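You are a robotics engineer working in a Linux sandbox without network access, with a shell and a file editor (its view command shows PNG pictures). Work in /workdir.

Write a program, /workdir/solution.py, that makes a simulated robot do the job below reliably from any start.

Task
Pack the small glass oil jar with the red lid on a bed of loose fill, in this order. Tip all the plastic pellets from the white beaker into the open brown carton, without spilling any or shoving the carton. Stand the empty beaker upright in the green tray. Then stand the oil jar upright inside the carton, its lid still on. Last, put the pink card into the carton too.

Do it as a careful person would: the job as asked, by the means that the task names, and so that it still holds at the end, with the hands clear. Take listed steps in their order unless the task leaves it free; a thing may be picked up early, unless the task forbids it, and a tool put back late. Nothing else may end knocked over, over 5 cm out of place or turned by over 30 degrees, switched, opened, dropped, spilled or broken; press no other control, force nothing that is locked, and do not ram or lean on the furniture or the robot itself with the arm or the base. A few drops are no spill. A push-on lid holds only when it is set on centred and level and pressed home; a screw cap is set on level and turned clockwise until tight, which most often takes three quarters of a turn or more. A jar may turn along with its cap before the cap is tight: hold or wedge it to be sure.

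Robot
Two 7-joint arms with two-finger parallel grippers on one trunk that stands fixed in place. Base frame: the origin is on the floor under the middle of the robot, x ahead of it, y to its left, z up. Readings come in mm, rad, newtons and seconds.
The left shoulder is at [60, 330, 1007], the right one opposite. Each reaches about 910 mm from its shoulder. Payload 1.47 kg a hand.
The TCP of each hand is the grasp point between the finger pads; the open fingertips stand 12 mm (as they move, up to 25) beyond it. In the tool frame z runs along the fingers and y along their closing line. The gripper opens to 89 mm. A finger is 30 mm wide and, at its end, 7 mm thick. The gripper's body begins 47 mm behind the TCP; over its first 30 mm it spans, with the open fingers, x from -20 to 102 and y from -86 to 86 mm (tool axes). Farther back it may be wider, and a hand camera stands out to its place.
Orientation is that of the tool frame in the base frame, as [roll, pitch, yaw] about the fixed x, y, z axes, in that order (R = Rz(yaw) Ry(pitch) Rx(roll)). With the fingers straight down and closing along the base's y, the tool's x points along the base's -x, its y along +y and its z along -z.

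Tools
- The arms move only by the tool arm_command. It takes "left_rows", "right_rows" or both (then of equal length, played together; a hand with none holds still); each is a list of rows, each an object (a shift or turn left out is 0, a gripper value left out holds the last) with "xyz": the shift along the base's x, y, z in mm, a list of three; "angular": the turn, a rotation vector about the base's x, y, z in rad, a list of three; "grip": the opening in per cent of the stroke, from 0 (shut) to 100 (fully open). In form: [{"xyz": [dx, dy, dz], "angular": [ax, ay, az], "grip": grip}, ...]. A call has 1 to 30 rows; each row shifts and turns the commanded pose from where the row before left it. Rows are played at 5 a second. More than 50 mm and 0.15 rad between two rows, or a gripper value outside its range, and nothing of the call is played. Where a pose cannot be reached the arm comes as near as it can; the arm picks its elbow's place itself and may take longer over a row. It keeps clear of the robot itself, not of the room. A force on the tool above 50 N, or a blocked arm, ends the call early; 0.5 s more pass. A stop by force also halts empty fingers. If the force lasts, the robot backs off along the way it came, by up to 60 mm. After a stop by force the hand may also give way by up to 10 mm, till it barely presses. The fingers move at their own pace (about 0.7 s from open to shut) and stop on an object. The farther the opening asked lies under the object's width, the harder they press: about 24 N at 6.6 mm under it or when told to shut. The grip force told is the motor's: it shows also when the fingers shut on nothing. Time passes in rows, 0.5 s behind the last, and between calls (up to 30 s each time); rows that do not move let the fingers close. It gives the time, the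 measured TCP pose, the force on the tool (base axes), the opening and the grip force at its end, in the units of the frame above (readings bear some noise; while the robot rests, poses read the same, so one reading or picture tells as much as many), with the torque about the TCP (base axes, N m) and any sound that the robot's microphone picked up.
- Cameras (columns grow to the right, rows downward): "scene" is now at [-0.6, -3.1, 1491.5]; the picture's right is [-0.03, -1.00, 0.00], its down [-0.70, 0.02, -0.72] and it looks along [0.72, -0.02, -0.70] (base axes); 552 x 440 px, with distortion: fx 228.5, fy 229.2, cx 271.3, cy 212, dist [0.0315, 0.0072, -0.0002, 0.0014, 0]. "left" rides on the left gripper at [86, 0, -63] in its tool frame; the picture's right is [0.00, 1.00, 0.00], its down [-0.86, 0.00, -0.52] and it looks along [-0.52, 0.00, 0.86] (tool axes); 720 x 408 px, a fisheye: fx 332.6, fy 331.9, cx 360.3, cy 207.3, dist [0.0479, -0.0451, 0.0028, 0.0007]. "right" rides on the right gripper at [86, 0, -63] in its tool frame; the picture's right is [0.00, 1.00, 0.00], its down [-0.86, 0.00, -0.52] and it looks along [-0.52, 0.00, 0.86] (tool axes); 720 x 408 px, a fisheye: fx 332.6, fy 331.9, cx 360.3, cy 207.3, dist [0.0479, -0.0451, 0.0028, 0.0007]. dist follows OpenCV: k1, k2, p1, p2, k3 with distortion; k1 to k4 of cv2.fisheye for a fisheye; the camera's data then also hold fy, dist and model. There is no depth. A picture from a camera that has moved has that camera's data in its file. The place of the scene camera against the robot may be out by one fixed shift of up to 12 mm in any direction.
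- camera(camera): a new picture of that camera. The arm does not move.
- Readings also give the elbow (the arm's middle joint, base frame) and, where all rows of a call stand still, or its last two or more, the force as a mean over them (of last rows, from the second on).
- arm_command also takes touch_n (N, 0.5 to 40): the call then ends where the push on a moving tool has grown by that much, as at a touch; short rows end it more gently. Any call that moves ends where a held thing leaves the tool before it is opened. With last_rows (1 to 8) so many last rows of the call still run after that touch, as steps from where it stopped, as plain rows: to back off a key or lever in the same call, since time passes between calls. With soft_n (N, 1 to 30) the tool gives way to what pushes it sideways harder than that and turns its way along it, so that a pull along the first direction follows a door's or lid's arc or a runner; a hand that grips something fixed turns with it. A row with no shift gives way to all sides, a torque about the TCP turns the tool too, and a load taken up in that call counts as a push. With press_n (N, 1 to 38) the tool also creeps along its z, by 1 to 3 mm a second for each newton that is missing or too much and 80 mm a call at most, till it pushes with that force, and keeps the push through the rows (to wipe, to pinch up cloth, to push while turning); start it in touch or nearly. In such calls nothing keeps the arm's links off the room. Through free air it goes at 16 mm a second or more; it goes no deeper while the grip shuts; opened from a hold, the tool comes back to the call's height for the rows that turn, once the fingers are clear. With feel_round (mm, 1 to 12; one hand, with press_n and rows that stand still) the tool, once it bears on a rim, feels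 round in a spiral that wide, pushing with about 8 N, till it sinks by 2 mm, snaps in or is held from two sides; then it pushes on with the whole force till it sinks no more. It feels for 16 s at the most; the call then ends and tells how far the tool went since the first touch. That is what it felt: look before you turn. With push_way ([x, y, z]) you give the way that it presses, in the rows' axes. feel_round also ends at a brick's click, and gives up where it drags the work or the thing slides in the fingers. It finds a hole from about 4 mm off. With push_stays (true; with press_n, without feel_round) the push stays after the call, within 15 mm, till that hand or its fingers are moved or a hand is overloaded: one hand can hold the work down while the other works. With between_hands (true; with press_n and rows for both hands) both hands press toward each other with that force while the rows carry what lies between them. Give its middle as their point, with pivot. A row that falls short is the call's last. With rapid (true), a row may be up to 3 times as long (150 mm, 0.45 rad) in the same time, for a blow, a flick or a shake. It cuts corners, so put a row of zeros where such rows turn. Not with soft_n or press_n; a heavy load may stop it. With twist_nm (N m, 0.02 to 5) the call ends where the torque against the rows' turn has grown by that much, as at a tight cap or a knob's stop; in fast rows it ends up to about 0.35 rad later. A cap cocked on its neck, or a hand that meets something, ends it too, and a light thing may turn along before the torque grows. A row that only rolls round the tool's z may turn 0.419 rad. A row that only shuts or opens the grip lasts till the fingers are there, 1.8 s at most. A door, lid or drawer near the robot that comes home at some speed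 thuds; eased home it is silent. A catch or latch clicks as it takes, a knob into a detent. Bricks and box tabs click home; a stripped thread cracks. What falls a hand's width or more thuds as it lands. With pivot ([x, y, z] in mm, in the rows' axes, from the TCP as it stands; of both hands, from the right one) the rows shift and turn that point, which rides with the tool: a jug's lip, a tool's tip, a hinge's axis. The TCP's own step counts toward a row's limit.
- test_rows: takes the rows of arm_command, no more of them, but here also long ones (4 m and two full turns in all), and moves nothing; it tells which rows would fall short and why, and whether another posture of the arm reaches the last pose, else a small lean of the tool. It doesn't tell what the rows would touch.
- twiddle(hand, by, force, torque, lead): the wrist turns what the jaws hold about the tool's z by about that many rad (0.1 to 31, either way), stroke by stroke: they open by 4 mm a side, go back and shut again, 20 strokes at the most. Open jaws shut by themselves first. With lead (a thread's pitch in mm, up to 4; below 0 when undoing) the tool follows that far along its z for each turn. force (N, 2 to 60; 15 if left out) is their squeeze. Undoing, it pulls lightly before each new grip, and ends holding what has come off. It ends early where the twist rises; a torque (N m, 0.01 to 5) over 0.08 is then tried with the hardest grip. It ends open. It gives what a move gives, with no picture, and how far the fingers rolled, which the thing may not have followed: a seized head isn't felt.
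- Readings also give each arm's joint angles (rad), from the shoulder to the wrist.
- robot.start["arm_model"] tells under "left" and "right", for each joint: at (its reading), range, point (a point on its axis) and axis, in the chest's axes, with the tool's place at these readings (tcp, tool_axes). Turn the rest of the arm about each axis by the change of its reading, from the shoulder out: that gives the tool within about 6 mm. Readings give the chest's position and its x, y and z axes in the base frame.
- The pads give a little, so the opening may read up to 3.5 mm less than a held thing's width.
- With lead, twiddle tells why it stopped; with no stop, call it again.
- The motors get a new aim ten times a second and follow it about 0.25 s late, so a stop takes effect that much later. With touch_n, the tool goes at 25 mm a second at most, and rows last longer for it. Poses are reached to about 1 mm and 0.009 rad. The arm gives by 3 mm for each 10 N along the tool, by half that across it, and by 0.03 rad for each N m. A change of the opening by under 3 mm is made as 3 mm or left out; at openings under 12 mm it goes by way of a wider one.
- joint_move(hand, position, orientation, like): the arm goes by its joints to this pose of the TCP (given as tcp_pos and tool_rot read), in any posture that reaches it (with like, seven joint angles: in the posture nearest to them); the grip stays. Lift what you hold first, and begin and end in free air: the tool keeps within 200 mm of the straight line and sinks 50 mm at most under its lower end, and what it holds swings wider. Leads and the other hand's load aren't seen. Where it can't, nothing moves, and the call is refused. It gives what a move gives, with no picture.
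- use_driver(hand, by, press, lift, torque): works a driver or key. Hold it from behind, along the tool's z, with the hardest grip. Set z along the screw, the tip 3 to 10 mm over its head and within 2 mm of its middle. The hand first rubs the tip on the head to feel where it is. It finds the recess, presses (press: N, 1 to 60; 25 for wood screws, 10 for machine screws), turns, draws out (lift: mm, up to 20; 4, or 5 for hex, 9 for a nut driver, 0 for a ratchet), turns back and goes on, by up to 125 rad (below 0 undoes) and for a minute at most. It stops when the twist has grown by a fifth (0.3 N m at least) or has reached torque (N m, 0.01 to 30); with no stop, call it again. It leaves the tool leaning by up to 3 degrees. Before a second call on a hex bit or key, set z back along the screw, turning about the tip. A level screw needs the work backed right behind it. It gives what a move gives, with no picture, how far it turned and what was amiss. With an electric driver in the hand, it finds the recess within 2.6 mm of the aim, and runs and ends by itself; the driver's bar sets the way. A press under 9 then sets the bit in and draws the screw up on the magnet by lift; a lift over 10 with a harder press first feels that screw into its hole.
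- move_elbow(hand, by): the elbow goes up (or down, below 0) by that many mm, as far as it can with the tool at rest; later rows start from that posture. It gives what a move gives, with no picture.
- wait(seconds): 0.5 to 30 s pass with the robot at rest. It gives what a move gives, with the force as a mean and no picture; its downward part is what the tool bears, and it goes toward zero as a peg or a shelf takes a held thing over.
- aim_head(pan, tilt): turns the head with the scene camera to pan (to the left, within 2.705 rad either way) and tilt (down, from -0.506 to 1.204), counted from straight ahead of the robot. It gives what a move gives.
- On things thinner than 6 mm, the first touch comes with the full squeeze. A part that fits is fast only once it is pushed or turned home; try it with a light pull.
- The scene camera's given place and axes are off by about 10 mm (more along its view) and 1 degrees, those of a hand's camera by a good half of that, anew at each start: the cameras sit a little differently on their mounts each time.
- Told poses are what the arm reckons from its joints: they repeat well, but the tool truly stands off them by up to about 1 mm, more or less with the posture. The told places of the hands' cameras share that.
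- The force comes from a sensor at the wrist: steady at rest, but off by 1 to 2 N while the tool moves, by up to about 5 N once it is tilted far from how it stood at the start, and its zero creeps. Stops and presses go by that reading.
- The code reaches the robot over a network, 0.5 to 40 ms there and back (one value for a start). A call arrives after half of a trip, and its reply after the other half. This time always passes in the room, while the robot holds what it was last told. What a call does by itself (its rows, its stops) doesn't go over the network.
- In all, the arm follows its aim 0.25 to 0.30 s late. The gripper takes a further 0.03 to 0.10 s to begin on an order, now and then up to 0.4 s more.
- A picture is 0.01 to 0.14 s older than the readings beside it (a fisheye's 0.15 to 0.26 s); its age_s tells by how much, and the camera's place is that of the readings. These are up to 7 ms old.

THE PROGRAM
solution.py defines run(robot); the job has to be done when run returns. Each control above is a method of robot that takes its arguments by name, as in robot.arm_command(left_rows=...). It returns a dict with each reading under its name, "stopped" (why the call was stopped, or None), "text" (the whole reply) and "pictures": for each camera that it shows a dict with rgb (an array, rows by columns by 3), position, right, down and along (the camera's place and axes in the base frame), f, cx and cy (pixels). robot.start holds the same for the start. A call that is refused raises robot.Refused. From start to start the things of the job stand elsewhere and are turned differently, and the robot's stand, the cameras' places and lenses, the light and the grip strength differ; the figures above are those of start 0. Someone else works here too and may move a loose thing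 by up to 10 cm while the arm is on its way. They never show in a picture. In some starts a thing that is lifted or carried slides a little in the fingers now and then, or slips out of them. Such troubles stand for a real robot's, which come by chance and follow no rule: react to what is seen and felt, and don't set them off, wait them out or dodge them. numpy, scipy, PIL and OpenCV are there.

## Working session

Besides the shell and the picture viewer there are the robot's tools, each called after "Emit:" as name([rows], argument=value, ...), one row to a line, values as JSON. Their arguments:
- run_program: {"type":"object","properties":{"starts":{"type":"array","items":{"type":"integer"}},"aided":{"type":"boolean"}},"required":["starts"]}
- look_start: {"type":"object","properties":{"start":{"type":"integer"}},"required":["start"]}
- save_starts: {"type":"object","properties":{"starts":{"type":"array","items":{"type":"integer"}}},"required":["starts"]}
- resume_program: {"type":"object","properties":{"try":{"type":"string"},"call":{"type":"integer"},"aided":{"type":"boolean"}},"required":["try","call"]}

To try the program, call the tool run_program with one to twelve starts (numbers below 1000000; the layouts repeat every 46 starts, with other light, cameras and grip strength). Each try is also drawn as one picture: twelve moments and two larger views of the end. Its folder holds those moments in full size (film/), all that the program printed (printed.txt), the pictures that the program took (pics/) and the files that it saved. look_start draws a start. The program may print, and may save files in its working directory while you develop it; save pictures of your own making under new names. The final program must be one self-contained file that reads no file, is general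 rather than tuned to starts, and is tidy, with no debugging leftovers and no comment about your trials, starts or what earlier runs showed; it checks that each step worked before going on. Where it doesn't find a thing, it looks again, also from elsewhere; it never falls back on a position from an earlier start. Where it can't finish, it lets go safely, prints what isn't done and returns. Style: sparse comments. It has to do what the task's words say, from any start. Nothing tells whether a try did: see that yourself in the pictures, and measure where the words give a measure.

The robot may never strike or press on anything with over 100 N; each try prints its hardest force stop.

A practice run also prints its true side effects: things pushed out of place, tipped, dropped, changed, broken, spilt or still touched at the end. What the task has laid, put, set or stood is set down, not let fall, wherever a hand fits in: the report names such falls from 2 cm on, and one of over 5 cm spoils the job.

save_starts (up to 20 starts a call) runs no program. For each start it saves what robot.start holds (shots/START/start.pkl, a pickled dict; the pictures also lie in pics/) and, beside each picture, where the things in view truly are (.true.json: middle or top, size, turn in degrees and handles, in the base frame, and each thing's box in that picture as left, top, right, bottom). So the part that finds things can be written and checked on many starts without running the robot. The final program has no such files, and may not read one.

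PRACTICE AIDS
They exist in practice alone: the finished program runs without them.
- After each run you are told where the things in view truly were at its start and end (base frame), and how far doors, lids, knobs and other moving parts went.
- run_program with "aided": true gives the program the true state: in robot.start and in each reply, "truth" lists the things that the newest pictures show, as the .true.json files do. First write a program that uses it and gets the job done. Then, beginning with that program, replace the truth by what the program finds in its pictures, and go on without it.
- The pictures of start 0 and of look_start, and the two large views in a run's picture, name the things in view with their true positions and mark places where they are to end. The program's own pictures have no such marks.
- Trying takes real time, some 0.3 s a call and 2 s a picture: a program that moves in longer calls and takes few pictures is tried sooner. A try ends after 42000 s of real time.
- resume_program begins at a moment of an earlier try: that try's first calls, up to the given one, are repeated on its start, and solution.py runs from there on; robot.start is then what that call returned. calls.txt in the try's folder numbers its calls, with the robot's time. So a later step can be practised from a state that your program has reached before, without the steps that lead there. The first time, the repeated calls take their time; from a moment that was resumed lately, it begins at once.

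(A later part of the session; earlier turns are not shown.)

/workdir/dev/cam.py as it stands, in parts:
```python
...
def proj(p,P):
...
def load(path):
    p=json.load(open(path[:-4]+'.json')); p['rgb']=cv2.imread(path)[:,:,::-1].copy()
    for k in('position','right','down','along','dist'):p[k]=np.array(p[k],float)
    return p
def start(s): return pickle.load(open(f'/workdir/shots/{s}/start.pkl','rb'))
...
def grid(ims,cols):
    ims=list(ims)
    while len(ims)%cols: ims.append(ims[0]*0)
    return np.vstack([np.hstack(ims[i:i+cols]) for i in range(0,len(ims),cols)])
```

View /workdir/dev/o.png

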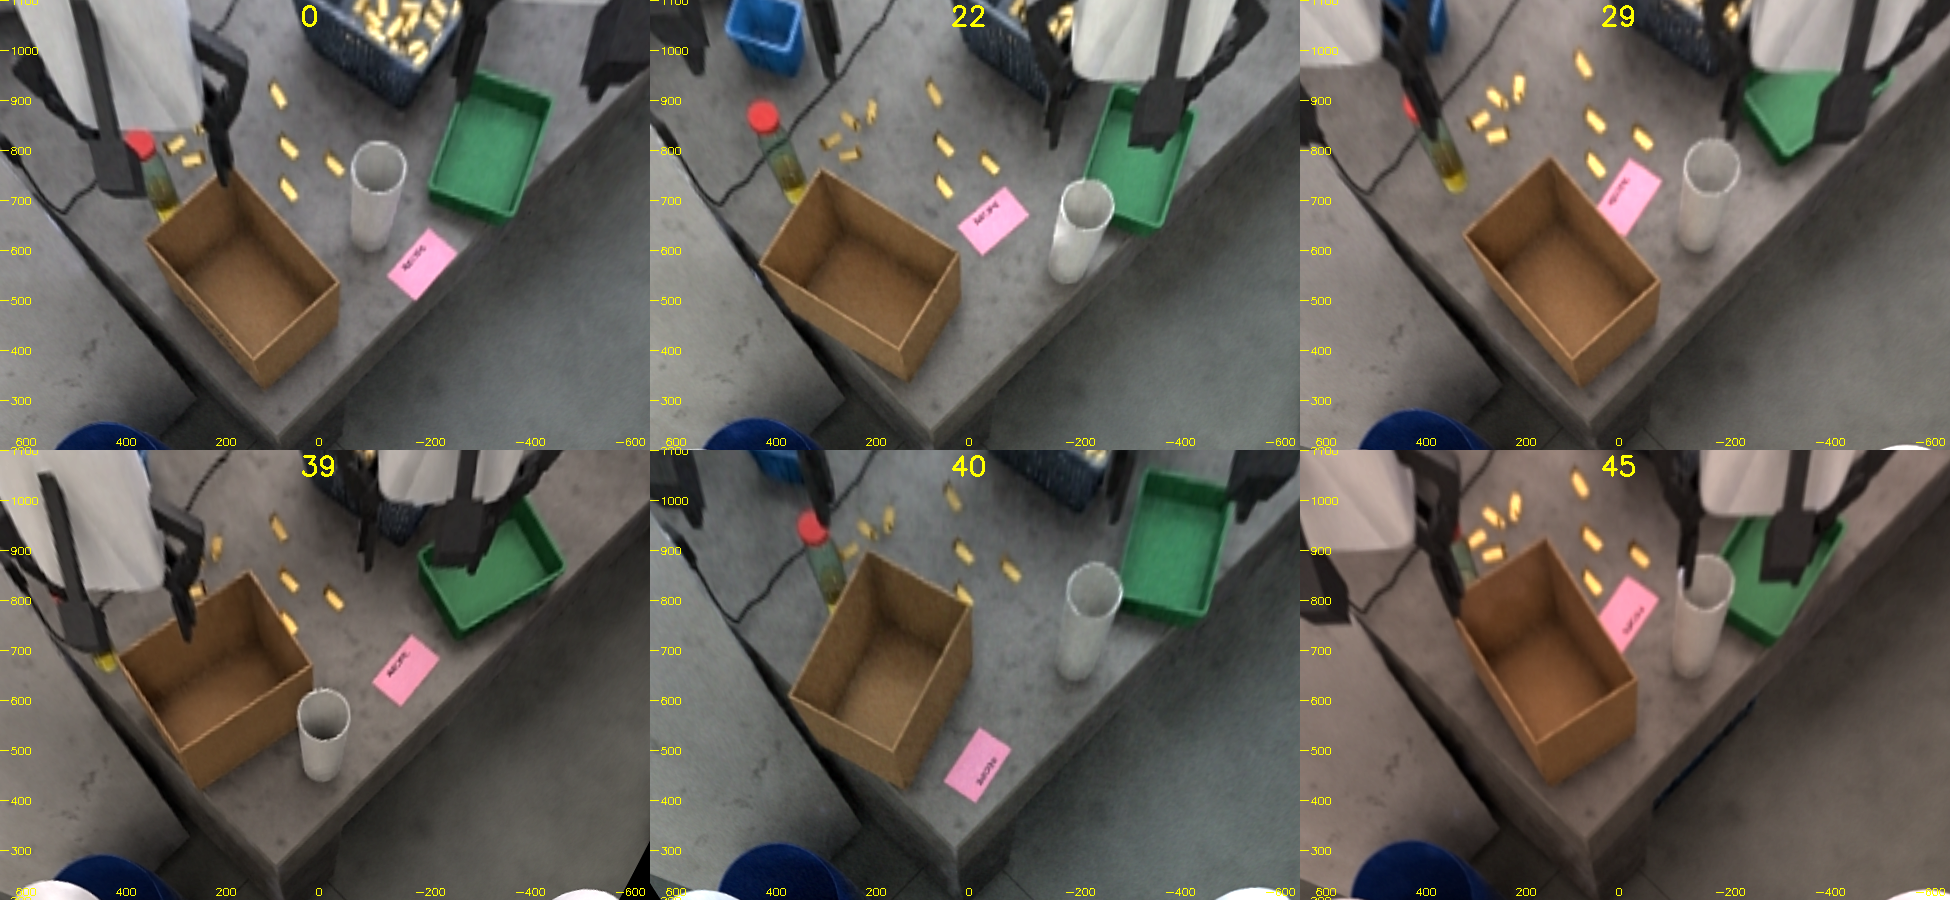

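```bash
cd /workdir; cat > dev/base.py <<'E'
import numpy as np
from scipy.spatial.transform import Rotation as Rot
def Rm(rpy): return Rot.from_euler('xyz',rpy).as_matrix()
def frame(z,x):
    z=np.array(z,float);z/=np.linalg.norm(z);x=np.array(x,float);x-=z*(x@z);x/=np.linalg.norm(x)
    return np.stack([x,np.cross(z,x),z],1)
class B:
    def __init__(s,robot):
        s.r=robot; s.last=robot.start; s.T={}; s.note(robot.start)
    def note(s,r):
        if 'left_tcp_pos' in r: s.last=r
        for t in r.get('truth',[]) or []: s.T[t['name']]=t
        return r
    def pose(s,h): return np.array(s.last[h+'_tcp_pos']),Rm(s.last[h+'_tool_rot'])
    def go(s,h,p=None,R=None,grip=None,step=40,ang=0.13,**kw):
        p0,R0=s.pose(h)
        p=p0 if p is None else np.array(p,float); R=R0 if R is None else R
        w=Rot.from_matrix(R@R0.T).as_rotvec(); d=p-p0
        n=max(1,int(np.ceil(max(np.linalg.norm(d)/step,np.linalg.norm(w)/ang))))
        rows=[dict(xyz=(d/n).tolist(),angular=(w/n).tolist()) for _ in range(n)]
        if grip is not None:
            for r in rows:r['grip']=grip
        for i in range(0,n,30):
            r=s.note(s.r.arm_command(**{h+'_rows':rows[i:i+30]},**kw))
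            if r['stopped']: print('STOP',r['stopped']);break
        q,Q=s.pose(h)
        print(h,'err',np.round(q-p,1),round(float(np.linalg.norm(Rot.from_matrix(Q@R.T).as_rotvec())),3),'F',r[h+'_force'],'w',r[h+'_gripper_width'],r[h+'_grasp_force'],'q',r[h+'_joint angles'])
        return r
    def cam(s,c): return s.note(s.r.camera(camera=c))
E
cat dev/base.py > solution.py; cat >> solution.py <<'E'
def run(robot):
    b=B(robot)
    print(robot.start['truth'])
    c=np.array(b.T['pellet beaker']['centre'])
    # camera straight down over the beaker
    R=frame([-0.52,0,-0.86],[-1,0,0])
    def camat(pos,R): return np.array(pos)-R@np.array([86,0,-63.])
    r=b.go('right',camat([c[0],c[1],1080],R),R)
    print(r['text']); print(r.keys())
    b.cam('right')
    b.go('right',camat([c[0],c[1],990],R),R)
    b.cam('right')
    d=np.array([1,1,0])/2**.5
    R=frame([d[0],d[1],-0.1],[0,0,1])
    b.go('right',[c[0]-200*d[0],c[1]-200*d[1],1000],R)
    b.go('right',[c[0]-150*d[0],c[1]-150*d[1],800],R)
    b.cam('right');b.cam('scene')
    r=robot.test_rows(right_rows=[dict(xyz=[500,0,0])]);print(r)
E
```

```text
(no output)
```

Emit:
run_program(starts=[0], aided=true)

```text
start 0: the program ran to its end; ended at 10 s after 9 calls; force stops 0; side effects: none; picture: runs/004_start0/film.png
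truly, at the start (base frame, mm): pellet beaker middle [657.0, -101.0, 785.0], turned 110.0 degrees; packing carton middle [508.0, 130.0, 780.0], turned -138.0 degrees; tray middle [803.0, -330.0, 737.0], turned 161.0 degrees; oil jar middle [694.0, 299.0, 782.0], turned 63.0 degrees; lot card middle [591.0, -205.0, 721.0], turned -41.0 degrees
truly, at the end (base frame, mm): pellet beaker middle [657.0, -101.0, 785.0], turned 110.0 degrees; packing carton middle [508.0, 130.0, 780.0], turned -138.0 degrees; tray middle [803.0, -330.0, 737.0], turned 161.0 degrees; oil jar middle [694.0, 299.0, 782.0], turned 63.0 degrees; lot card middle [591.0, -205.0, 721.0], turned -41.0 degrees; brass contact middle [792.0, -28.0, 727.0], turned -134.0 degrees; brass contact middle [742.0, 64.0, 727.0], turned -142.0 degrees; brass contact middle [827.0, 64.0, 727.0], turned -135.0 degrees
934, -0.349]
chest position: [0.0, -0.0, 1006.9]
chest axes: [[1.0, 0.0, 0.0], [0.0, 1.0, 0.0], [0.0, 0.0, 1.0]]
head pan, tilt: [-0.031, 0.77]
dict_keys(['stopped', 'text', 't', 'left_tcp_pos', 'left_tool_rot', 'left_force', 'left_ft_torque', 'left_gripper_width', 'left_grasp_force', 'left_joint angles', 'left_elbow', 'right_tcp_pos', 'right_tool_rot', 'right_force', 'right_ft_torque', 'right_gripper_width', 'right_grasp_force', 'right_joint angles', 'right_elbow', 'right hand out of reach, approached as far as the arm can', "right joints allow a turn about the tool's z of", 'chest position', 'chest axes', 'head pan, tilt', 'truth', 'pictures'])
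right err [-117.1  -21.1  165.7] 0.181 F [0.6, 0.3, 0.8] w 88.8 0.0 q [0.405, 0.908, -0.375, 0.408, 0.415, 2.197, -2.838]
right err [-0.8  0.1  0.2] 0.003 F [2.4, 1.2, -0.9] w 88.8 0.0 q [0.237, -0.25, -0.419, 2.684, 1.962, 1.045, -2.564]
right err [-0.4 -0.  -1.1] 0.006 F [2.2, 0.7, -1.0] w 88.8 0.0 q [0.274, 0.583, -0.368, 2.484, 2.318, 1.539, -2.927]
{'stopped': None, 'text': 'right hand would fall short: row 1 (row 1: the arm is stretched; short by 139.0 mm and 0.0 rad; no clear posture reaches the last pose from here)', 'right hand would fall short': 'row 1 (row 1: the arm is stretched; short by 139.0 mm and 0.0 rad; no clear posture reaches the last pose from here)', 'truth': [{'name': 'pellet beaker', 'centre': [657.0, -101.0, 785.0], 'size': [90.0, 88.0, 130.0], 'yaw': 110.0, 'tilt': 0, 'foot_top_z': [720.0, 850.0]}, {'name': 'packing carton', 'centre': [508.0, 130.0, 780.0], 'size': [280.0, 200.0, 120.0], 'yaw': -138.0, 'tilt': 0, 'foot_top_z': [720.0, 840.0]}, {'name': 'tray', 'centre': [803.0, -330.0, 737.0], 'size': [240.0, 170.0, 35.0], 'yaw': 161.0, 'tilt': 0, 'foot_top_z': [720.0, 755.0]}, {'name': 'oil jar', 'centre': [694.0, 299.0, 782.0], 'size': [56.0, 55.0, 125.0], 'yaw': 63.0, 'tilt': 0, 'foot_top_z': [720.0, 845.0]}, {'name': 'lot card', 'centre': [591.0, -205.0, 721.0], 'size': [127.0, 76.0, 2.0], 'yaw': -41.0, 'tilt': 0, 'foot_top_z': [720.0, 722.0]}, {'name': 'brass contact', 'centre': [792.0, -28.0, 727.0], 'size': [46.0, 16.0, 15.0], 'yaw': -134.0, 'tilt': 0, 'foot_top_z': [720.0, 734.0]}, {'name': 'brass contact', 'centre': [742.0, 64.0, 727.0], 'size': [46.0, 16.0, 15.0], 'yaw': -142.0, 'tilt': 0, 'foot_top_z': [720.0, 734.0]}, {'name': 'brass contact', 'centre': [827.0, 64.0, 727.0], 'size': [46.0, 16.0, 15.0], 'yaw': -135.0, 'tilt': 0, 'foot_top_z':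 [720.0, 734.0]}], 'pictures': {}}
```

```bash
cd /workdir; ls -R runs/004_start0 | head -50; cat runs/004_start0/calls.txt; grep -v "^\[{" runs/004_start0/printed.txt | cut -c1-400 | head -40
```

```text
runs/004_start0:
calls.txt
film
film.png
pics
printed.txt
solution.py

runs/004_start0/film:
00_0s.png
01_0s.png
02_8s.png
03_8s.png
04_8s.png
05_8s.png
06_10s.png
07_10s.png
08_10s.png
09_10s.png
10_10s.png
11_10s.png

runs/004_start0/pics:
000_left.json
000_left.png
000_right.json
000_right.png
000_scene.json
000_scene.png
002_right.json
002_right.png
004_right.json
004_right.png
008_right.json
008_right.png
009_scene.json
009_scene.png
1 2.8 s arm_command
2 2.8 s camera
3 3.7 s arm_command
4 3.7 s camera
5 8.2 s arm_command
6 10.1 s arm_command
7 10.1 s camera
8 10.2 s camera
9 10.2 s test_rows
right err [-118.8  -21.7   80.2] 0.184 F [0.5, 0.4, 0.6] w 88.8 0.0 q [0.403, 0.92, -0.405, 0.372, 0.445, 2.22, -2.836]
t: 2.8
left_tcp_pos: [369.6, 129.1, 1141.5]
left_tool_rot: [-3.141, 0.0, 3.142]
left_force: [0.1, 0.2, 0.0]
left_ft_torque: [-0.03, 0.01, 0.01]
left_gripper_width: 88.8
left_grasp_force: 0.0
left_joint angles: [0.953, -0.356, -0.29, 1.878, -0.099, 1.606, -2.466]
left_elbow: [41.0, 383.0, 1298.8]
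right_tcp_pos: [579.2, -122.7, 1061.8]
right_tool_rot: [-3.14, -0.36, 3.14]
right_force: [0.5, 0.4, 0.6]
right_ft_torque: [-0.05, 0.03, 0.01]
right_gripper_width: 88.8
right_grasp_force: 0.0
right_joint angles: [0.403, 0.92, -0.405, 0.372, 0.445, 2.22, -2.836]
right_elbow: [308.9, -246.1, 1146.0]
right hand out of reach, approached as far as the arm can: row 8 (row 8: the arm is stretched; short by 30.0 mm and 0.035 rad)
right joints allow a turn about the tool's z of: [5.934, -0.349]
chest position: [0.0, -0.0, 1006.9]
chest axes: [[1.0, 0.0, 0.0], [0.0, 1.0, 0.0], [0.0, 0.0, 1.0]]
head pan, tilt: [-0.031, 0.77]
dict_keys(['stopped', 'text', 't', 'left_tcp_pos', 'left_tool_rot', 'left_force', 'left_ft_torque', 'left_gripper_width', 'left_grasp_force', 'left_joint angles', 'left_elbow', 'right_tcp_pos', 'right_tool_rot', 'right_force', 'right_ft_torque', 'right_gripper_width', 'right_grasp_force', 'right_joint angles', 'right_elbow', 'right hand out of reach, approached as far as the arm can', "right joint
right err [-117.1  -21.1  165.7] 0.181 F [0.6, 0.3, 0.8] w 88.8 0.0 q [0.405, 0.908, -0.375, 0.408, 0.415, 2.197, -2.838]
right err [-0.8  0.1  0.2] 0.003 F [2.4, 1.2, -0.9] w 88.8 0.0 q [0.237, -0.25, -0.419, 2.684, 1.962, 1.045, -2.564]
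right err [-0.4 -0.  -1.1] 0.006 F [2.2, 0.7, -1.0] w 88.8 0.0 q [0.274, 0.583, -0.368, 2.484, 2.318, 1.539, -2.927]
{'stopped': None, 'text': 'right hand would fall short: row 1 (row 1: the arm is stretched; short by 139.0 mm and 0.0 rad; no clear posture reaches the last pose from here)', 'right hand would fall short': 'row 1 (row 1: the arm is stretched; short by 139.0 mm and 0.0 rad; no clear posture reaches the last pose from here)', 'truth': [{'name': 'pellet beaker', 'centre': [657.0, -101.0, 785.0], 'siz
```

```bash
cd /workdir/dev; cat > v.py <<'E'
import sys,cv2,numpy as np
from cam import grid
cols=int(sys.argv[1]); sc=float(sys.argv[2])
ims=[cv2.imread(f) for f in sys.argv[3:]]
H=max(i.shape[0] for i in ims);W=max(i.shape[1] for i in ims)
out=[]
for f,i in zip(sys.argv[3:],ims):
    o=np.zeros((H,W,3),np.uint8);o[:i.shape[0],:i.shape[1]]=i
    o=cv2.resize(o,None,fx=sc,fy=sc,interpolation=cv2.INTER_AREA if sc<1 else cv2.INTER_CUBIC)
    cv2.putText(o,f.split('/')[-1][:-4],(3,14),0,.5,(0,255,255),1);out.append(o)
cv2.imwrite('/workdir/dev/o.png',grid(out,cols))
E
P=../runs/004_start0/pics; python3 v.py 2 1 $P/002_right.png $P/004_right.png $P/008_right.png $P/009_scene.png
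```

```text
(no output)
```

View /workdir/dev/o.png

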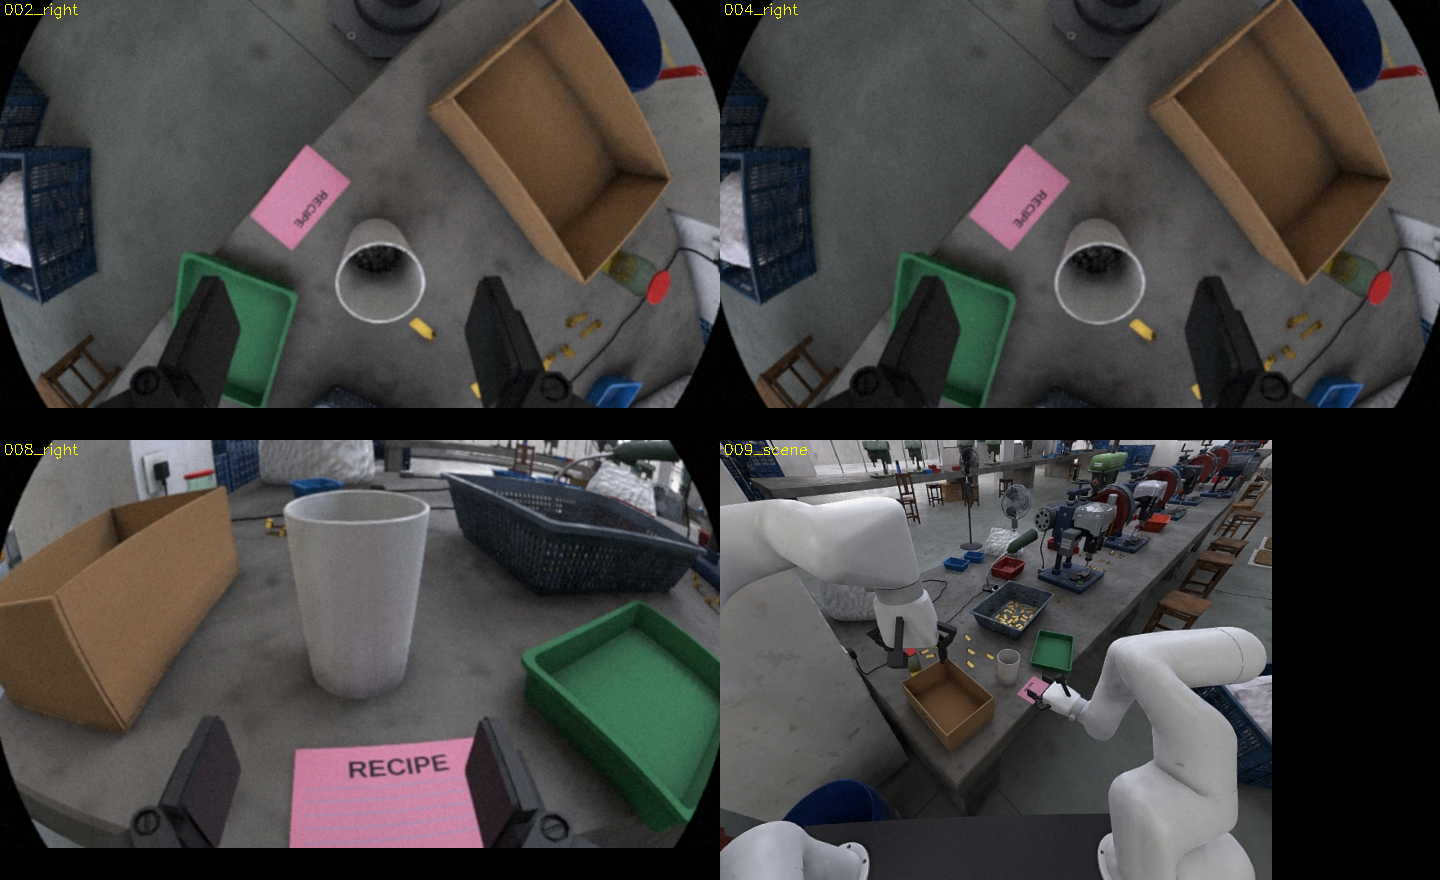

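```bash
cd /workdir/dev; cat > t2.py <<'E'
from cam import *
p=load('../runs/004_start0/pics/008_right.png')
c=np.array([657,-101,0.]);d=c-p['position'];d[2]=0;D=np.linalg.norm(d);d/=D;n=np.array([d[1],-d[0],0])
print(p['position'],D)
s=0.25
U,Z=np.meshgrid(np.arange(-70,70,s),np.arange(870,690,-s))
P=c+U[...,None]*n+Z[...,None]*np.array([0,0,1.])
uv=proj(p,P).astype(np.float32)
im=cv2.remap(p['rgb'],uv[...,0],uv[...,1],cv2.INTER_CUBIC)
g=cv2.GaussianBlur(im.mean(2),(0,0),2)
for z in range(845,715,-10):
    row=g[int((870-z)/s)]; gr=np.gradient(row)
    a=U[0][:280][np.argmax(gr[:280])]; b=U[0][280:][np.argmin(gr[280:])]
    w=(b-a)/2
    print(z,a,b,'diam',round(2*w*D/np.hypot(D,w),1))
p2=load('../runs/004_start0/pics/004_right.png')
cv2.imwrite('o.png',np.hstack([im[:,:,::-1],cv2.resize(p2['rgb'][200:340,320:440,::-1],(617,720),interpolation=cv2.INTER_CUBIC)]))
E
python3 t2.py
```

```text
[ 512.6 -245.1  891.9] 204.00041666624114
845 -47.0 42.5 diam 87.4
835 -59.75 62.25 diam 116.9
825 -46.75 41.75 diam 86.5
815 -46.0 41.25 diam 85.3
805 -45.0 41.0 diam 84.2
795 -44.75 40.25 diam 83.2
785 -44.0 40.0 diam 82.3
775 -43.5 39.5 diam 81.3
765 -43.75 39.25 diam 81.3
755 -42.25 38.25 diam 79.0
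745 -42.0 38.0 diam 78.5
735 -41.0 37.5 diam 77.1
725 -40.5 37.5 diam 76.6
```

View /workdir/dev/o.png

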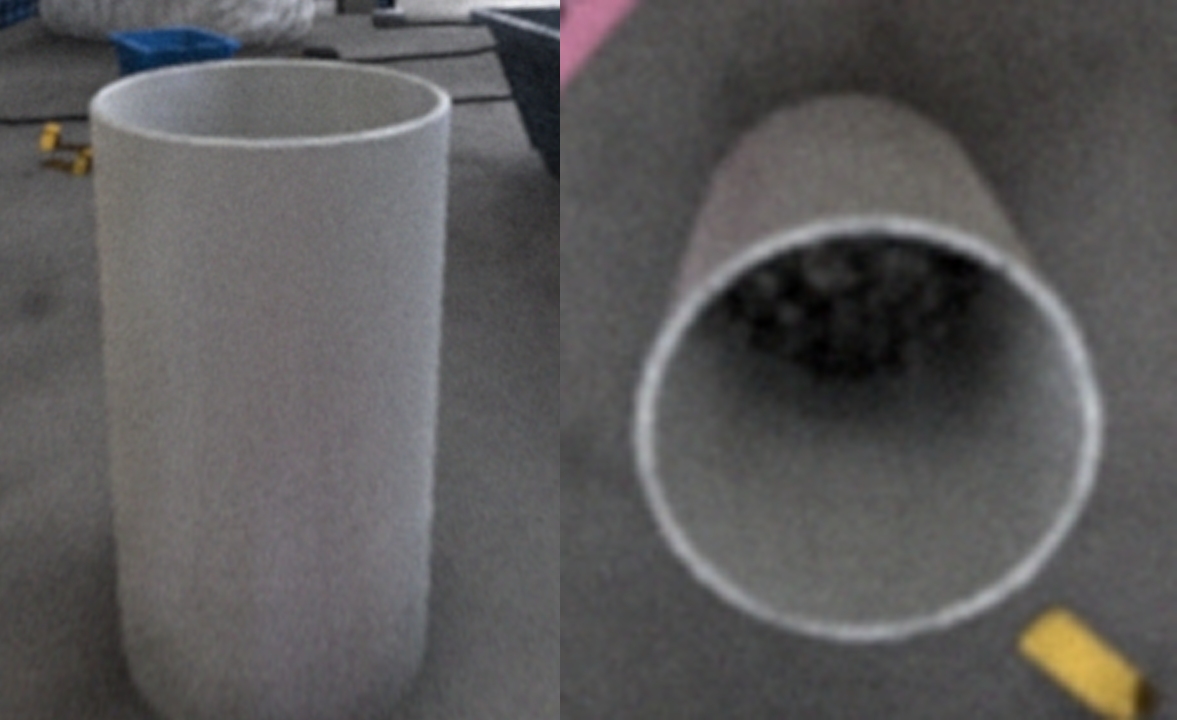

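```bash
cd /workdir; cat >> dev/base.py <<'E'
    def path(s,h,poses,grip=None,**kw):
        p0,R0=s.pose(h);rows=[]
        for p,R in poses:
            w=Rot.from_matrix(R@R0.T).as_rotvec(); d=p-p0
            n=max(1,int(np.ceil(max(np.linalg.norm(d)/45,np.linalg.norm(w)/0.14))))
            rows+=[dict(xyz=(d/n).tolist(),angular=(w/n).tolist()) for _ in range(n)]
            p0,R0=p,R
        for i in range(0,len(rows),30):
            r=s.note(s.r.arm_command(**{h+'_rows':rows[i:i+30]},**kw))
            if r['stopped']: print('STOP',r['stopped']);break
        q,Q=s.pose(h)
        print(h,'path err',np.round(q-p,1),round(float(np.linalg.norm(Rot.from_matrix(Q@R.T).as_rotvec())),3),'F',r[h+'_force'],r[h+'_ft_torque'],'w',r[h+'_gripper_width'],'q',r[h+'_joint angles'],extra(r))
        return r
    def grip(s,h,g):
        r=s.note(s.r.arm_command(**{h+'_rows':[dict(grip=g),{},{}]}))
        print(h,'grip',g,'w',r[h+'_gripper_width'],r[h+'_grasp_force'],'F',r[h+'_force'],extra(r));return r
def extra(r):
    import re
    return [l for l in r['text'].split('\n') if not re.match(r'(t:|left_|right_|chest|head)',l)]
def side(yaw,pitch):
    y,p=np.radians([yaw,pitch])
    return frame([np.cos(y)*np.cos(p),np.sin(y)*np.cos(p),-np.sin(p)],[np.cos(y)*np.sin(p),np.sin(y)*np.sin(p),np.cos(p)])
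def rot(axis,deg): return Rot.from_rotvec(np.array(axis,float)/np.linalg.norm(axis)*np.radians(deg)).as_matrix()
A=np.array
E
cat dev/base.py > solution.py; cat >> solution.py <<'E'
def run(robot):
    b=B(robot)
    c=A(b.T['pellet beaker']['centre']); k=A(b.T['packing carton']['centre']); t=A(b.T['tray']['centre'])
    b.go('left',[330,330,1150])
    R=side(45,12); d=A([1,1,0])/2**.5
    g=A([c[0],c[1],792])-3*d
    b.go('right',g-120*d+A([0,0,200]),R)
    b.go('right',g-120*d+A([0,0,20]),R)
    b.go('right',g-60*d,R)
    b.cam('right')
    b.go('right',g,R,step=8)
    b.cam('right')
    b.grip('right',87)
    b.go('right',g+A([0,0,170]),R,step=20)
    r=robot.wait(seconds=1);print(r['right_force'],r['right_ft_torque'])
    b.cam('right')
    # beaker frame
    yaw=100; Rb=rot([0,0,1],yaw-45)@R
    ax=A([np.cos(np.radians(yaw)),np.sin(np.radians(yaw)),0]); way=A([ax[1],-ax[0],0])
    lip=3*ax+44*way+A([0,0,58])
    def P(a,z):
        Q=rot(ax,a); return A([k[0],k[1],z])-20*way-Q@lip, Q@Rb
    b.path('right',[P(0,1010)])
    b.path('right',[P(a,z) for a,z in ((20,990),(40,960),(60,925),(70,910))])
    b.cam('left')
    b.path('right',[P(a,np.interp(a,[70,90,130],[910,885,865])) for a in np.arange(72,131,2)])
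    r=robot.wait(seconds=2);print(r['right_force'],r['right_ft_torque'],extra(r))
    b.cam('left');b.cam('right');b.cam('scene')
    b.path('right',[P(a,z) for a,z in ((90,900),(60,935),(30,980),(0,1010))])
    r=robot.wait(seconds=1);print(r['right_force'],r['right_ft_torque'])
    b.go('right',[t[0],t[1],960],R)
    b.go('right',[t[0],t[1],815],R)
    r=b.go('right',[t[0],t[1],785],R,step=2,touch_n=3);print(r['text'])
    b.grip('right',100)
    b.go('right',b.pose('right')[0]-80*d+A([0,0,10]),step=10)
    b.go('right',b.pose('right')[0]+A([0,0,150]))
    b.go('left',[k[0]-60,k[1],950])
    b.cam('left');b.cam('right')
E
```

```text
(no output)
```

Emit:
run_program(starts=[0], aided=true)

```text
start 0: the program ran to its end; ended at 52 s after 30 calls; force stops 0; side effects: none; picture: runs/005_start0/film.png
truly, at the start (base frame, mm): pellet beaker middle [657.0, -101.0, 785.0], turned 110.0 degrees; packing carton middle [508.0, 130.0, 780.0], turned -138.0 degrees; tray middle [803.0, -330.0, 737.0], turned 161.0 degrees; oil jar middle [694.0, 299.0, 782.0], turned 63.0 degrees; lot card middle [591.0, -205.0, 721.0], turned -41.0 degrees
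truly, at the end (base frame, mm): pellet beaker middle [806.0, -328.0, 789.0], turned 112.0 degrees; packing carton middle [508.0, 130.0, 780.0], turned -138.0 degrees; tray middle [803.0, -330.0, 737.0], turned 161.0 degrees; oil jar middle [694.0, 299.0, 782.0], turned 63.0 degrees; lot card middle [591.0, -205.0, 721.0], turned -41.0 degrees; lid middle [694.0, 299.0, 849.0], turned 63.0 degrees; brass contact middle [742.0, 64.0, 727.0], turned -142.0 degrees; brass contact middle [982.0, -117.0, 731.0], turned -168.0 degrees; brass contact middle [792.0, -28.0, 727.0], turned -134.0 degrees; brass contact middle [802.0, 252.0, 727.0], turned 102.0 degrees; brass contact middle [827.0, 64.0, 727.0], turned -135.0 degrees
"right joints allow a turn about the tool's z of: [4.189, -3.142]"]
right path err [-0.8 -0.3 -0.2] 0.002 F [3.4, 2.9, 0.4] [-0.08, -0.12, 0.63] w 85.3 q [2.826, -0.995, -2.201, 1.822, 1.197, 1.075, -0.201] ["right joints allow a turn about the tool's z of: [3.316, -3.84]"]
[3.3, 2.9, 0.5] [-0.08, -0.13, 0.61] []
right path err [ 0.4 -0.2  0.4] 0.003 F [3.3, 1.7, 0.7] [-0.24, 0.06, 0.52] w 85.3 q [2.594, -0.82, -1.852, 2.11, 1.168, 0.55, -2.316] ["right joints allow a turn about the tool's z of: [5.411, -2.269]"]
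[3.2, 1.6, 0.4] [-0.2, 0.06, 0.5]
right err [-0.1  1.2 -0.3] 0.003 F [2.3, 1.1, -1.5] w 85.3 23.5 q [2.288, -0.946, -2.169, 1.538, 1.14, 0.508, -2.138]
right err [ 0.2 -0.5  0.2] 0.002 F [2.4, 1.0, -1.3] w 85.3 23.6 q [2.339, -1.248, -2.22, 1.433, 1.131, 0.506, -2.377]
STOP stopped in row 13 (right hand): the force on the tool changed by as much as was asked; the commanded pose now lies on the row's line, as far along as the tool got
right err [ 0.8 -0.8 11.2] 0.002 F [2.7, 1.2, -0.1] w 85.3 23.4 q [2.346, -1.297, -2.222, 1.403, 1.112, 0.51, -2.393]
t: 45.0
left_tcp_pos: [329.7, 330.3, 1150.2]
left_tool_rot: [-3.141, 0.0, 3.142]
left_force: [0.0, 0.2, -0.1]
left_ft_torque: [-0.04, 0.0, 0.0]
left_gripper_width: 88.8
left_grasp_force: 0.0
left_joint angles: [0.803, -0.766, -0.436, 2.061, -0.304, 1.785, -2.731]
left_elbow: [-41.0, 467.1, 1251.1]
right_tcp_pos: [803.8, -330.8, 796.2]
right_tool_rot: [-3.136, -1.361, 0.782]
right_force: [2.7, 1.2, -0.1]
right_ft_torque: [0.07, 0.06, 0.14]
right_gripper_width: 85.3
right_grasp_force: 23.4
right_joint angles: [2.346, -1.297, -2.222, 1.403, 1.112, 0.51, -2.393]
right_elbow: [293.0, -508.0, 1056.1]
right joints allow a turn about the tool's z of: [5.411, -1.745]
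chest position: [0.0, -0.0, 1006.9]
chest axes: [[1.0, 0.0, 0.0], [0.0, 1.0, 0.0], [0.0, 0.0, 1.0]]
head pan, tilt: [-0.031, 0.77]
stopped in row 13 (right hand): the force on the tool changed by as much as was asked; the commanded pose now lies on the row's line, as far along as the tool got
right grip 100 w 88.8 0.0 F [2.4, 0.9, -1.0] ["right joints allow a turn about the tool's z of: [5.411, -1.745]"]
right err [-1.  -0.5  0. ] 0.001 F [2.4, 0.9, -0.6] w 88.8 0.1 q [2.126, -1.19, -2.218, 1.628, 1.115, 0.574, -2.44]
right err [ 0.4  0.7 -0.8] 0.003 F [2.2, 0.7, -1.0] w 88.8 0.0 q [2.047, -0.871, -2.121, 1.728, 1.136, 0.602, -2.187]
left err [0.2 0.3 0.2] 0.003 F [-0.1, -0.1, 0.5] w 88.8 0.2 q [0.991, -0.099, -0.503, 2.187, -0.056, 1.045, -2.621]
```

```bash
cd /workdir/dev; head -16 ../runs/005_start0/printed.txt | cut -c1-260; P=../runs/005_start0/pics; ls $P/*.png | tr '\n' ' '; python3 v.py 3 0.9 $(ls $P/*.png | grep -v 000_)
```

```text
left err [-0.4  0.3 -0.3] 0.004 F [0.0, -0.1, 0.0] w 88.8 0.0 q [0.801, -0.768, -0.438, 2.065, -0.304, 1.784, -2.731]
right err [0.7 0.5 0.4] 0.006 F [2.0, 0.9, -0.8] w 88.8 0.1 q [1.604, -0.67, -1.412, 2.389, 2.121, 0.33, -2.943]
right err [-0.2  0.1 -0.4] 0.006 F [2.4, 1.4, -1.0] w 88.8 0.2 q [2.627, -0.524, -2.66, 2.398, 2.204, 1.016, -3.065]
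right err [ 0.5 -0.9  0. ] 0.004 F [2.8, 1.1, -0.7] w 88.8 0.0 q [2.868, -0.641, -2.779, 2.218, 2.309, 0.99, -3.06]
right err [-0.7  0.6 -0.7] 0.005 F [2.5, 0.9, -0.5] w 88.8 0.1 q [2.965, -0.735, -2.756, 2.035, 2.384, 0.885, -3.058]
right grip 87 w 85.3 23.0 F [2.7, 0.9, -0.3] ["right joints allow a turn about the tool's z of: [6.283, 0.0]"]
right err [-0.4 -0.3 -0.4] 0.004 F [2.2, 1.3, -1.6] w 85.3 24.0 q [2.686, -0.356, -2.405, 2.1, 2.286, 0.613, -2.763]
[2.1, 1.1, -1.6] [0.02, 0.04, 0.1]
right path err [ 0.5  0.3 -0.6] 0.006 F [3.1, 2.1, 0.4] [-0.27, 0.06, 0.5] w 85.3 q [2.765, -0.59, -2.107, 2.082, 1.388, 0.787, -2.398] ["right joints allow a turn about the tool's z of: [5.411, -0.698]"]
right path err [ 0.4 -0.4  0.5] 0.005 F [3.6, 2.8, 0.3] [-0.22, -0.08, 0.66] w 85.3 q [2.805, -0.745, -2.196, 2.019, 1.22, 1.0, -1.203] ["right joints allow a turn about the tool's z of: [4.189, -3.142]"]
right path err [-0.8 -0.3 -0.2] 0.002 F [3.4, 2.9, 0.4] [-0.08, -0.12, 0.63] w 85.3 q [2.826, -0.995, -2.201, 1.822, 1.197, 1.075, -0.201] ["right joints allow a turn about the tool's z of: [3.316, -3.84]"]
[3.3, 2.9, 0.5] [-0.08, -0.13, 0.61] []
right path err [ 0.4 -0.2  0.4] 0.003 F [3.3, 1.7, 0.7] [-0.24, 0.06, 0.52] w 85.3 q [2.594, -0.82, -1.852, 2.11, 1.168, 0.55, -2.316] ["right joints allow a turn about the tool's z of: [5.411, -2.269]"]
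[3.2, 1.6, 0.4] [-0.2, 0.06, 0.5]
right err [-0.1  1.2 -0.3] 0.003 F [2.3, 1.1, -1.5] w 85.3 23.5 q [2.288, -0.946, -2.169, 1.538, 1.14, 0.508, -2.138]
right err [ 0.2 -0.5  0.2] 0.002 F [2.4, 1.0, -1.3] w 85.3 23.6 q [2.339, -1.248, -2.22, 1.433, 1.131, 0.506, -2.377]
../runs/005_start0/pics/000_left.png ../runs/005_start0/pics/000_right.png ../runs/005_start0/pics/000_scene.png ../runs/005_start0/pics/006_right.png ../runs/005_start0/pics/008_right.png ../runs/005_start0/pics/013_right.png ../runs/005_start0/pics/017_left.png ../runs/005_start0/pics/021_left.png ../runs/005_start0/pics/022_right.png ../runs/005_start0/pics/023_scene.png ../runs/005_start0/pics/036_left.png ../runs/005_start0/pics/037_right.png 
```

View /workdir/dev/o.png

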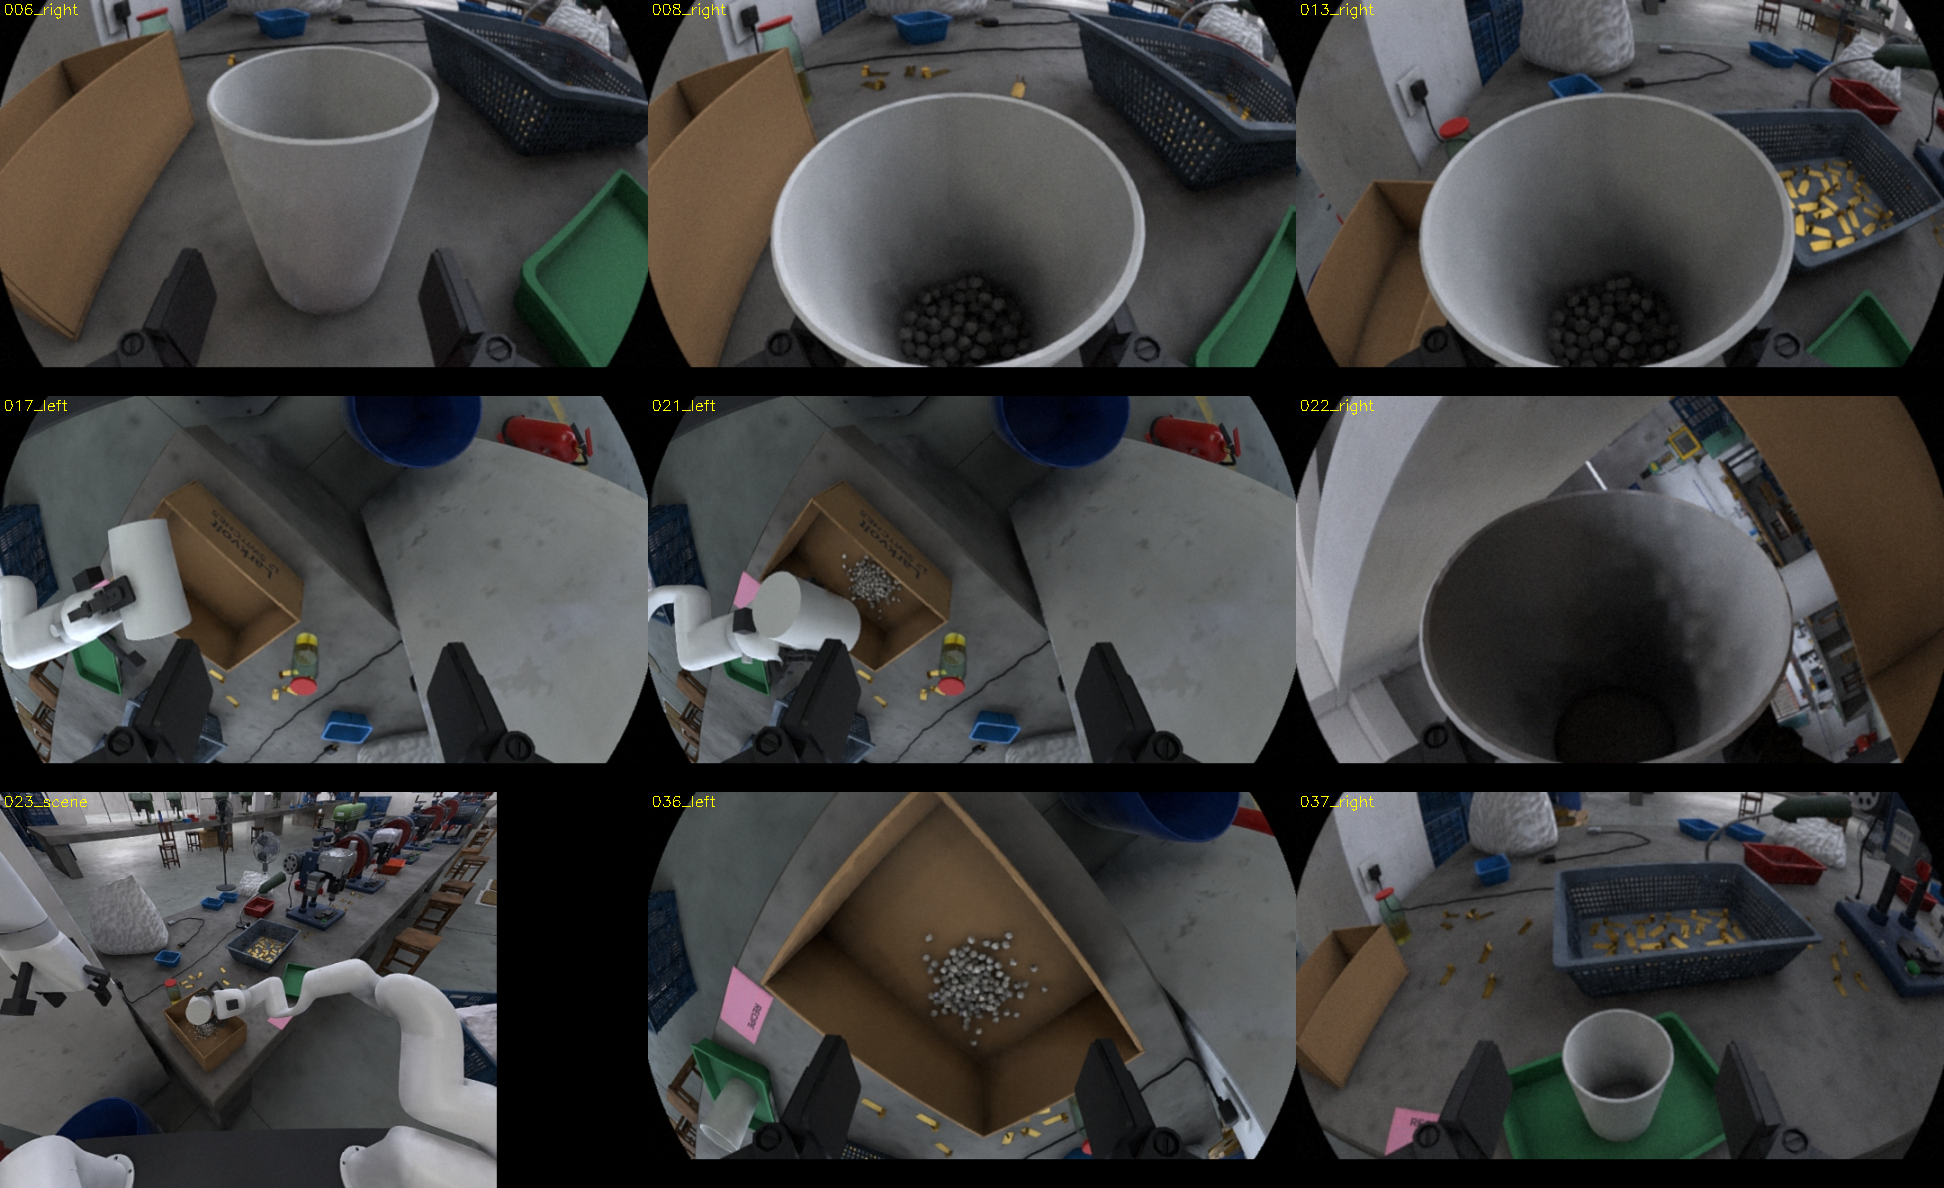

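```bash
cd /workdir; cat dev/base.py > solution.py; cat >> solution.py <<'E'
def show(b,n):
    t=b.T[n];print(n,t['centre'],t['yaw'],t['tilt'],t['foot_top_z'])
def run(robot):
    b=B(robot)
    b.cam('scene');b.cam('left')
    j=A(b.T['oil jar']['centre']); k=A(b.T['packing carton']['centre']); c=A(b.T['lot card']['centre'])
    R=frame([0.15,0,-1],[-1,0,0])
    b.go('left',[j[0]-20,j[1],930],R)
    b.cam('left')
    b.go('left',[j[0],j[1],812],R,step=15)
    b.grip('left',0)
    b.go('left',[j[0],j[1],970],R,step=20)
    b.cam('left');show(b,'oil jar')
    heap=A([540,160])
    b.go('left',[heap[0],heap[1],970],R)
    b.go('left',[heap[0],heap[1],845],R)
    r=b.go('left',[heap[0],heap[1],810],R,step=1.5,touch_n=6);print(b.pose('left')[0])
    b.cam('left');show(b,'oil jar')
    b.grip('left',100)
    b.cam('left');show(b,'oil jar')
    b.go('left',b.pose('left')[0]+A([-15,0,120]),step=15)
    b.cam('left');show(b,'oil jar')
    b.go('left',[330,330,1150])
    # card
    n=A([-1,-1,0])/2**.5
    R=frame([0,0,-1],n)
    b.go('right',[560,-300,980],R,grip=40)
    b.go('right',[c[0],c[1],860],R)
    b.cam('right');show(b,'lot card')
    g=c-n*15
    b.go('right',[g[0],g[1],755],R)
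    r=b.go('right',[g[0],g[1],730],R,step=1.5,touch_n=4);print(b.pose('right')[0])
    r=robot.wait(seconds=0.5);print(r['right_force'])
    b.cam('right')
    b.go('right',b.pose('right')[0]+n*30,R,step=4,press_n=5);print(b.pose('right')[0])
    b.cam('right');show(b,'lot card')
    b.go('right',b.pose('right')[0]+A([0,0,100]),R,step=10)
    b.cam('right');show(b,'lot card')
E
```

```text
(no output)
```

Emit:
resume_program(try="005_start0", call=30, aided=true)

```text
start 0: the program ran to its end; ended at 92 s after 28 calls; force stops 0; side effects: none; picture: runs/006_start0/film.png
truly, at the start (base frame, mm): pellet beaker middle [657.0, -101.0, 785.0], turned 110.0 degrees; packing carton middle [508.0, 130.0, 780.0], turned -138.0 degrees; tray middle [803.0, -330.0, 737.0], turned 161.0 degrees; oil jar middle [694.0, 299.0, 782.0], turned 63.0 degrees; lot card middle [591.0, -205.0, 721.0], turned -41.0 degrees
truly, at the end (base frame, mm): pellet beaker middle [806.0, -328.0, 789.0], turned 112.0 degrees; packing carton middle [508.0, 130.0, 780.0], turned -138.0 degrees; tray middle [803.0, -330.0, 737.0], turned 161.0 degrees; oil jar middle [544.0, 160.0, 797.0], turned 63.0 degrees; lot card middle [573.0, -223.0, 721.0], turned -41.0 degrees; brass contact middle [792.0, -28.0, 727.0], turned -134.0 degrees; brass contact middle [742.0, 64.0, 727.0], turned -142.0 degrees; lid middle [543.0, 161.0, 864.0], turned 63.0 degrees; brass contact middle [827.0, 64.0, 727.0], turned -135.0 degrees
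 [0.2, 0.3, -0.1] w 88.8 0.0 q [-0.054, 0.635, 0.126, 1.658, -0.131, 0.71, -3.005]
left grip 0 w 55.6 23.4 F [0.5, -0.6, 0.1] ["left joints allow a turn about the tool's z of: [0.524, -6.283]"]
left err [ 0.6  0.2 -1.1] 0.005 F [0.5, 0.2, -2.9] w 55.6 23.7 q [-0.08, 0.463, 0.171, 1.463, -0.103, 1.08, -3.032]
oil jar [695.0, 300.0, 940.0] 63.0 0 [877.0, 1002.0]
left err [-0.6 -0.2  1.3] 0.005 F [0.3, 0.3, -2.1] w 55.6 24.2 q [0.066, 0.028, 0.297, 2.037, -0.073, 0.937, -2.738]
left err [ 0.7  0.  -0.5] 0.006 F [0.0, -0.1, -1.6] w 55.6 23.8 q [0.08, 0.223, 0.276, 2.196, -0.194, 0.595, -2.641]
STOP stopped in row 19 (left hand): the force on the tool changed by as much as was asked; the commanded pose now lies on the row's line, as far along as the tool got
left err [ 1.  -0.5 15.4] 0.004 F [-0.1, 0.4, 1.5] w 55.6 24.1 q [0.089, 0.267, 0.265, 2.201, -0.232, 0.552, -2.615]
[541.  159.5 825.4]
oil jar [542.0, 160.0, 796.0] 63.0 0 [733.0, 859.0]
left grip 100 w 88.8 0.1 F [0.2, 0.4, 0.0] ["left joints allow a turn about the tool's z of: [1.047, -6.283]"]
oil jar [543.0, 159.0, 797.0] 63.0 2 [734.0, 861.0]
left err [-0.8  0.1 -0.2] 0.0 F [0.2, 0.4, -0.5] w 88.8 0.1 q [0.063, 0.014, 0.311, 2.135, -0.08, 0.855, -2.724]
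oil jar [544.0, 160.0, 797.0] 63.0 1 [734.0, 861.0]
left err [-0.5  0.3 -1.4] 0.002 F [0.4, 0.4, -0.4] w 88.8 0.1 q [0.389, -0.81, -0.204, 2.194, -0.182, 1.599, -2.927]
right err [-1.4  0.3  1. ] 0.004 F [0.4, 0.3, -0.1] w 35.9 0.0 q [2.136, -1.408, -1.122, 1.782, -1.299, 1.962, -3.06]
right err [0.1 0.5 0.3] 0.005 F [0.1, -0.1, -0.5] w 35.9 0.1 q [2.344, -1.518, -1.358, 1.768, -1.478, 1.773, -2.941]
lot card [591.0, -205.0, 721.0] -41.0 0 [720.0, 722.0]
right err [ 0.3  0.1 -0.5] 0.004 F [0.7, 0.0, -0.4] w 35.9 0.0 q [2.363, -1.644, -1.529, 1.761, -1.637, 1.63, -2.946]
STOP stopped in row 9 (right hand): the force on the tool changed by as much as was asked; the commanded pose now lies on the row's line, as far along as the tool got
right err [ 0.1  0.1 16. ] 0.004 F [0.0, -0.1, 0.3] w 35.9 0.4 q [2.361, -1.651, -1.545, 1.763, -1.646, 1.614, -2.946]
[ 601.7 -194.3  746. ]
[0.2, 0.2, 0.1]
right err [ 0.9  0.6 -0.3] 0.012 F [1.6, 1.8, 5.5] w 35.9 0.4 q [2.25, -1.651, -1.557, 1.881, -1.648, 1.597, -2.937]
[ 581.4 -214.9  745.7]
lot card [573.0, -223.0, 721.0] -41.0 0 [720.0, 722.0]
right err [-1.3 -1.  -3.5] 0.005 F [0.5, 0.0, -0.4] w 35.9 0.0 q [2.278, -1.524, -1.398, 1.841, -1.475, 1.726, -2.937]
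lot card [573.0, -223.0, 721.0] -41.0 0 [720.0, 722.0]
```

```bash
cd /workdir/dev; P=../runs/006_start0/pics; python3 v.py 3 0.8 $(ls $P/*.png | tail -9)
```

```text
(no output)
```

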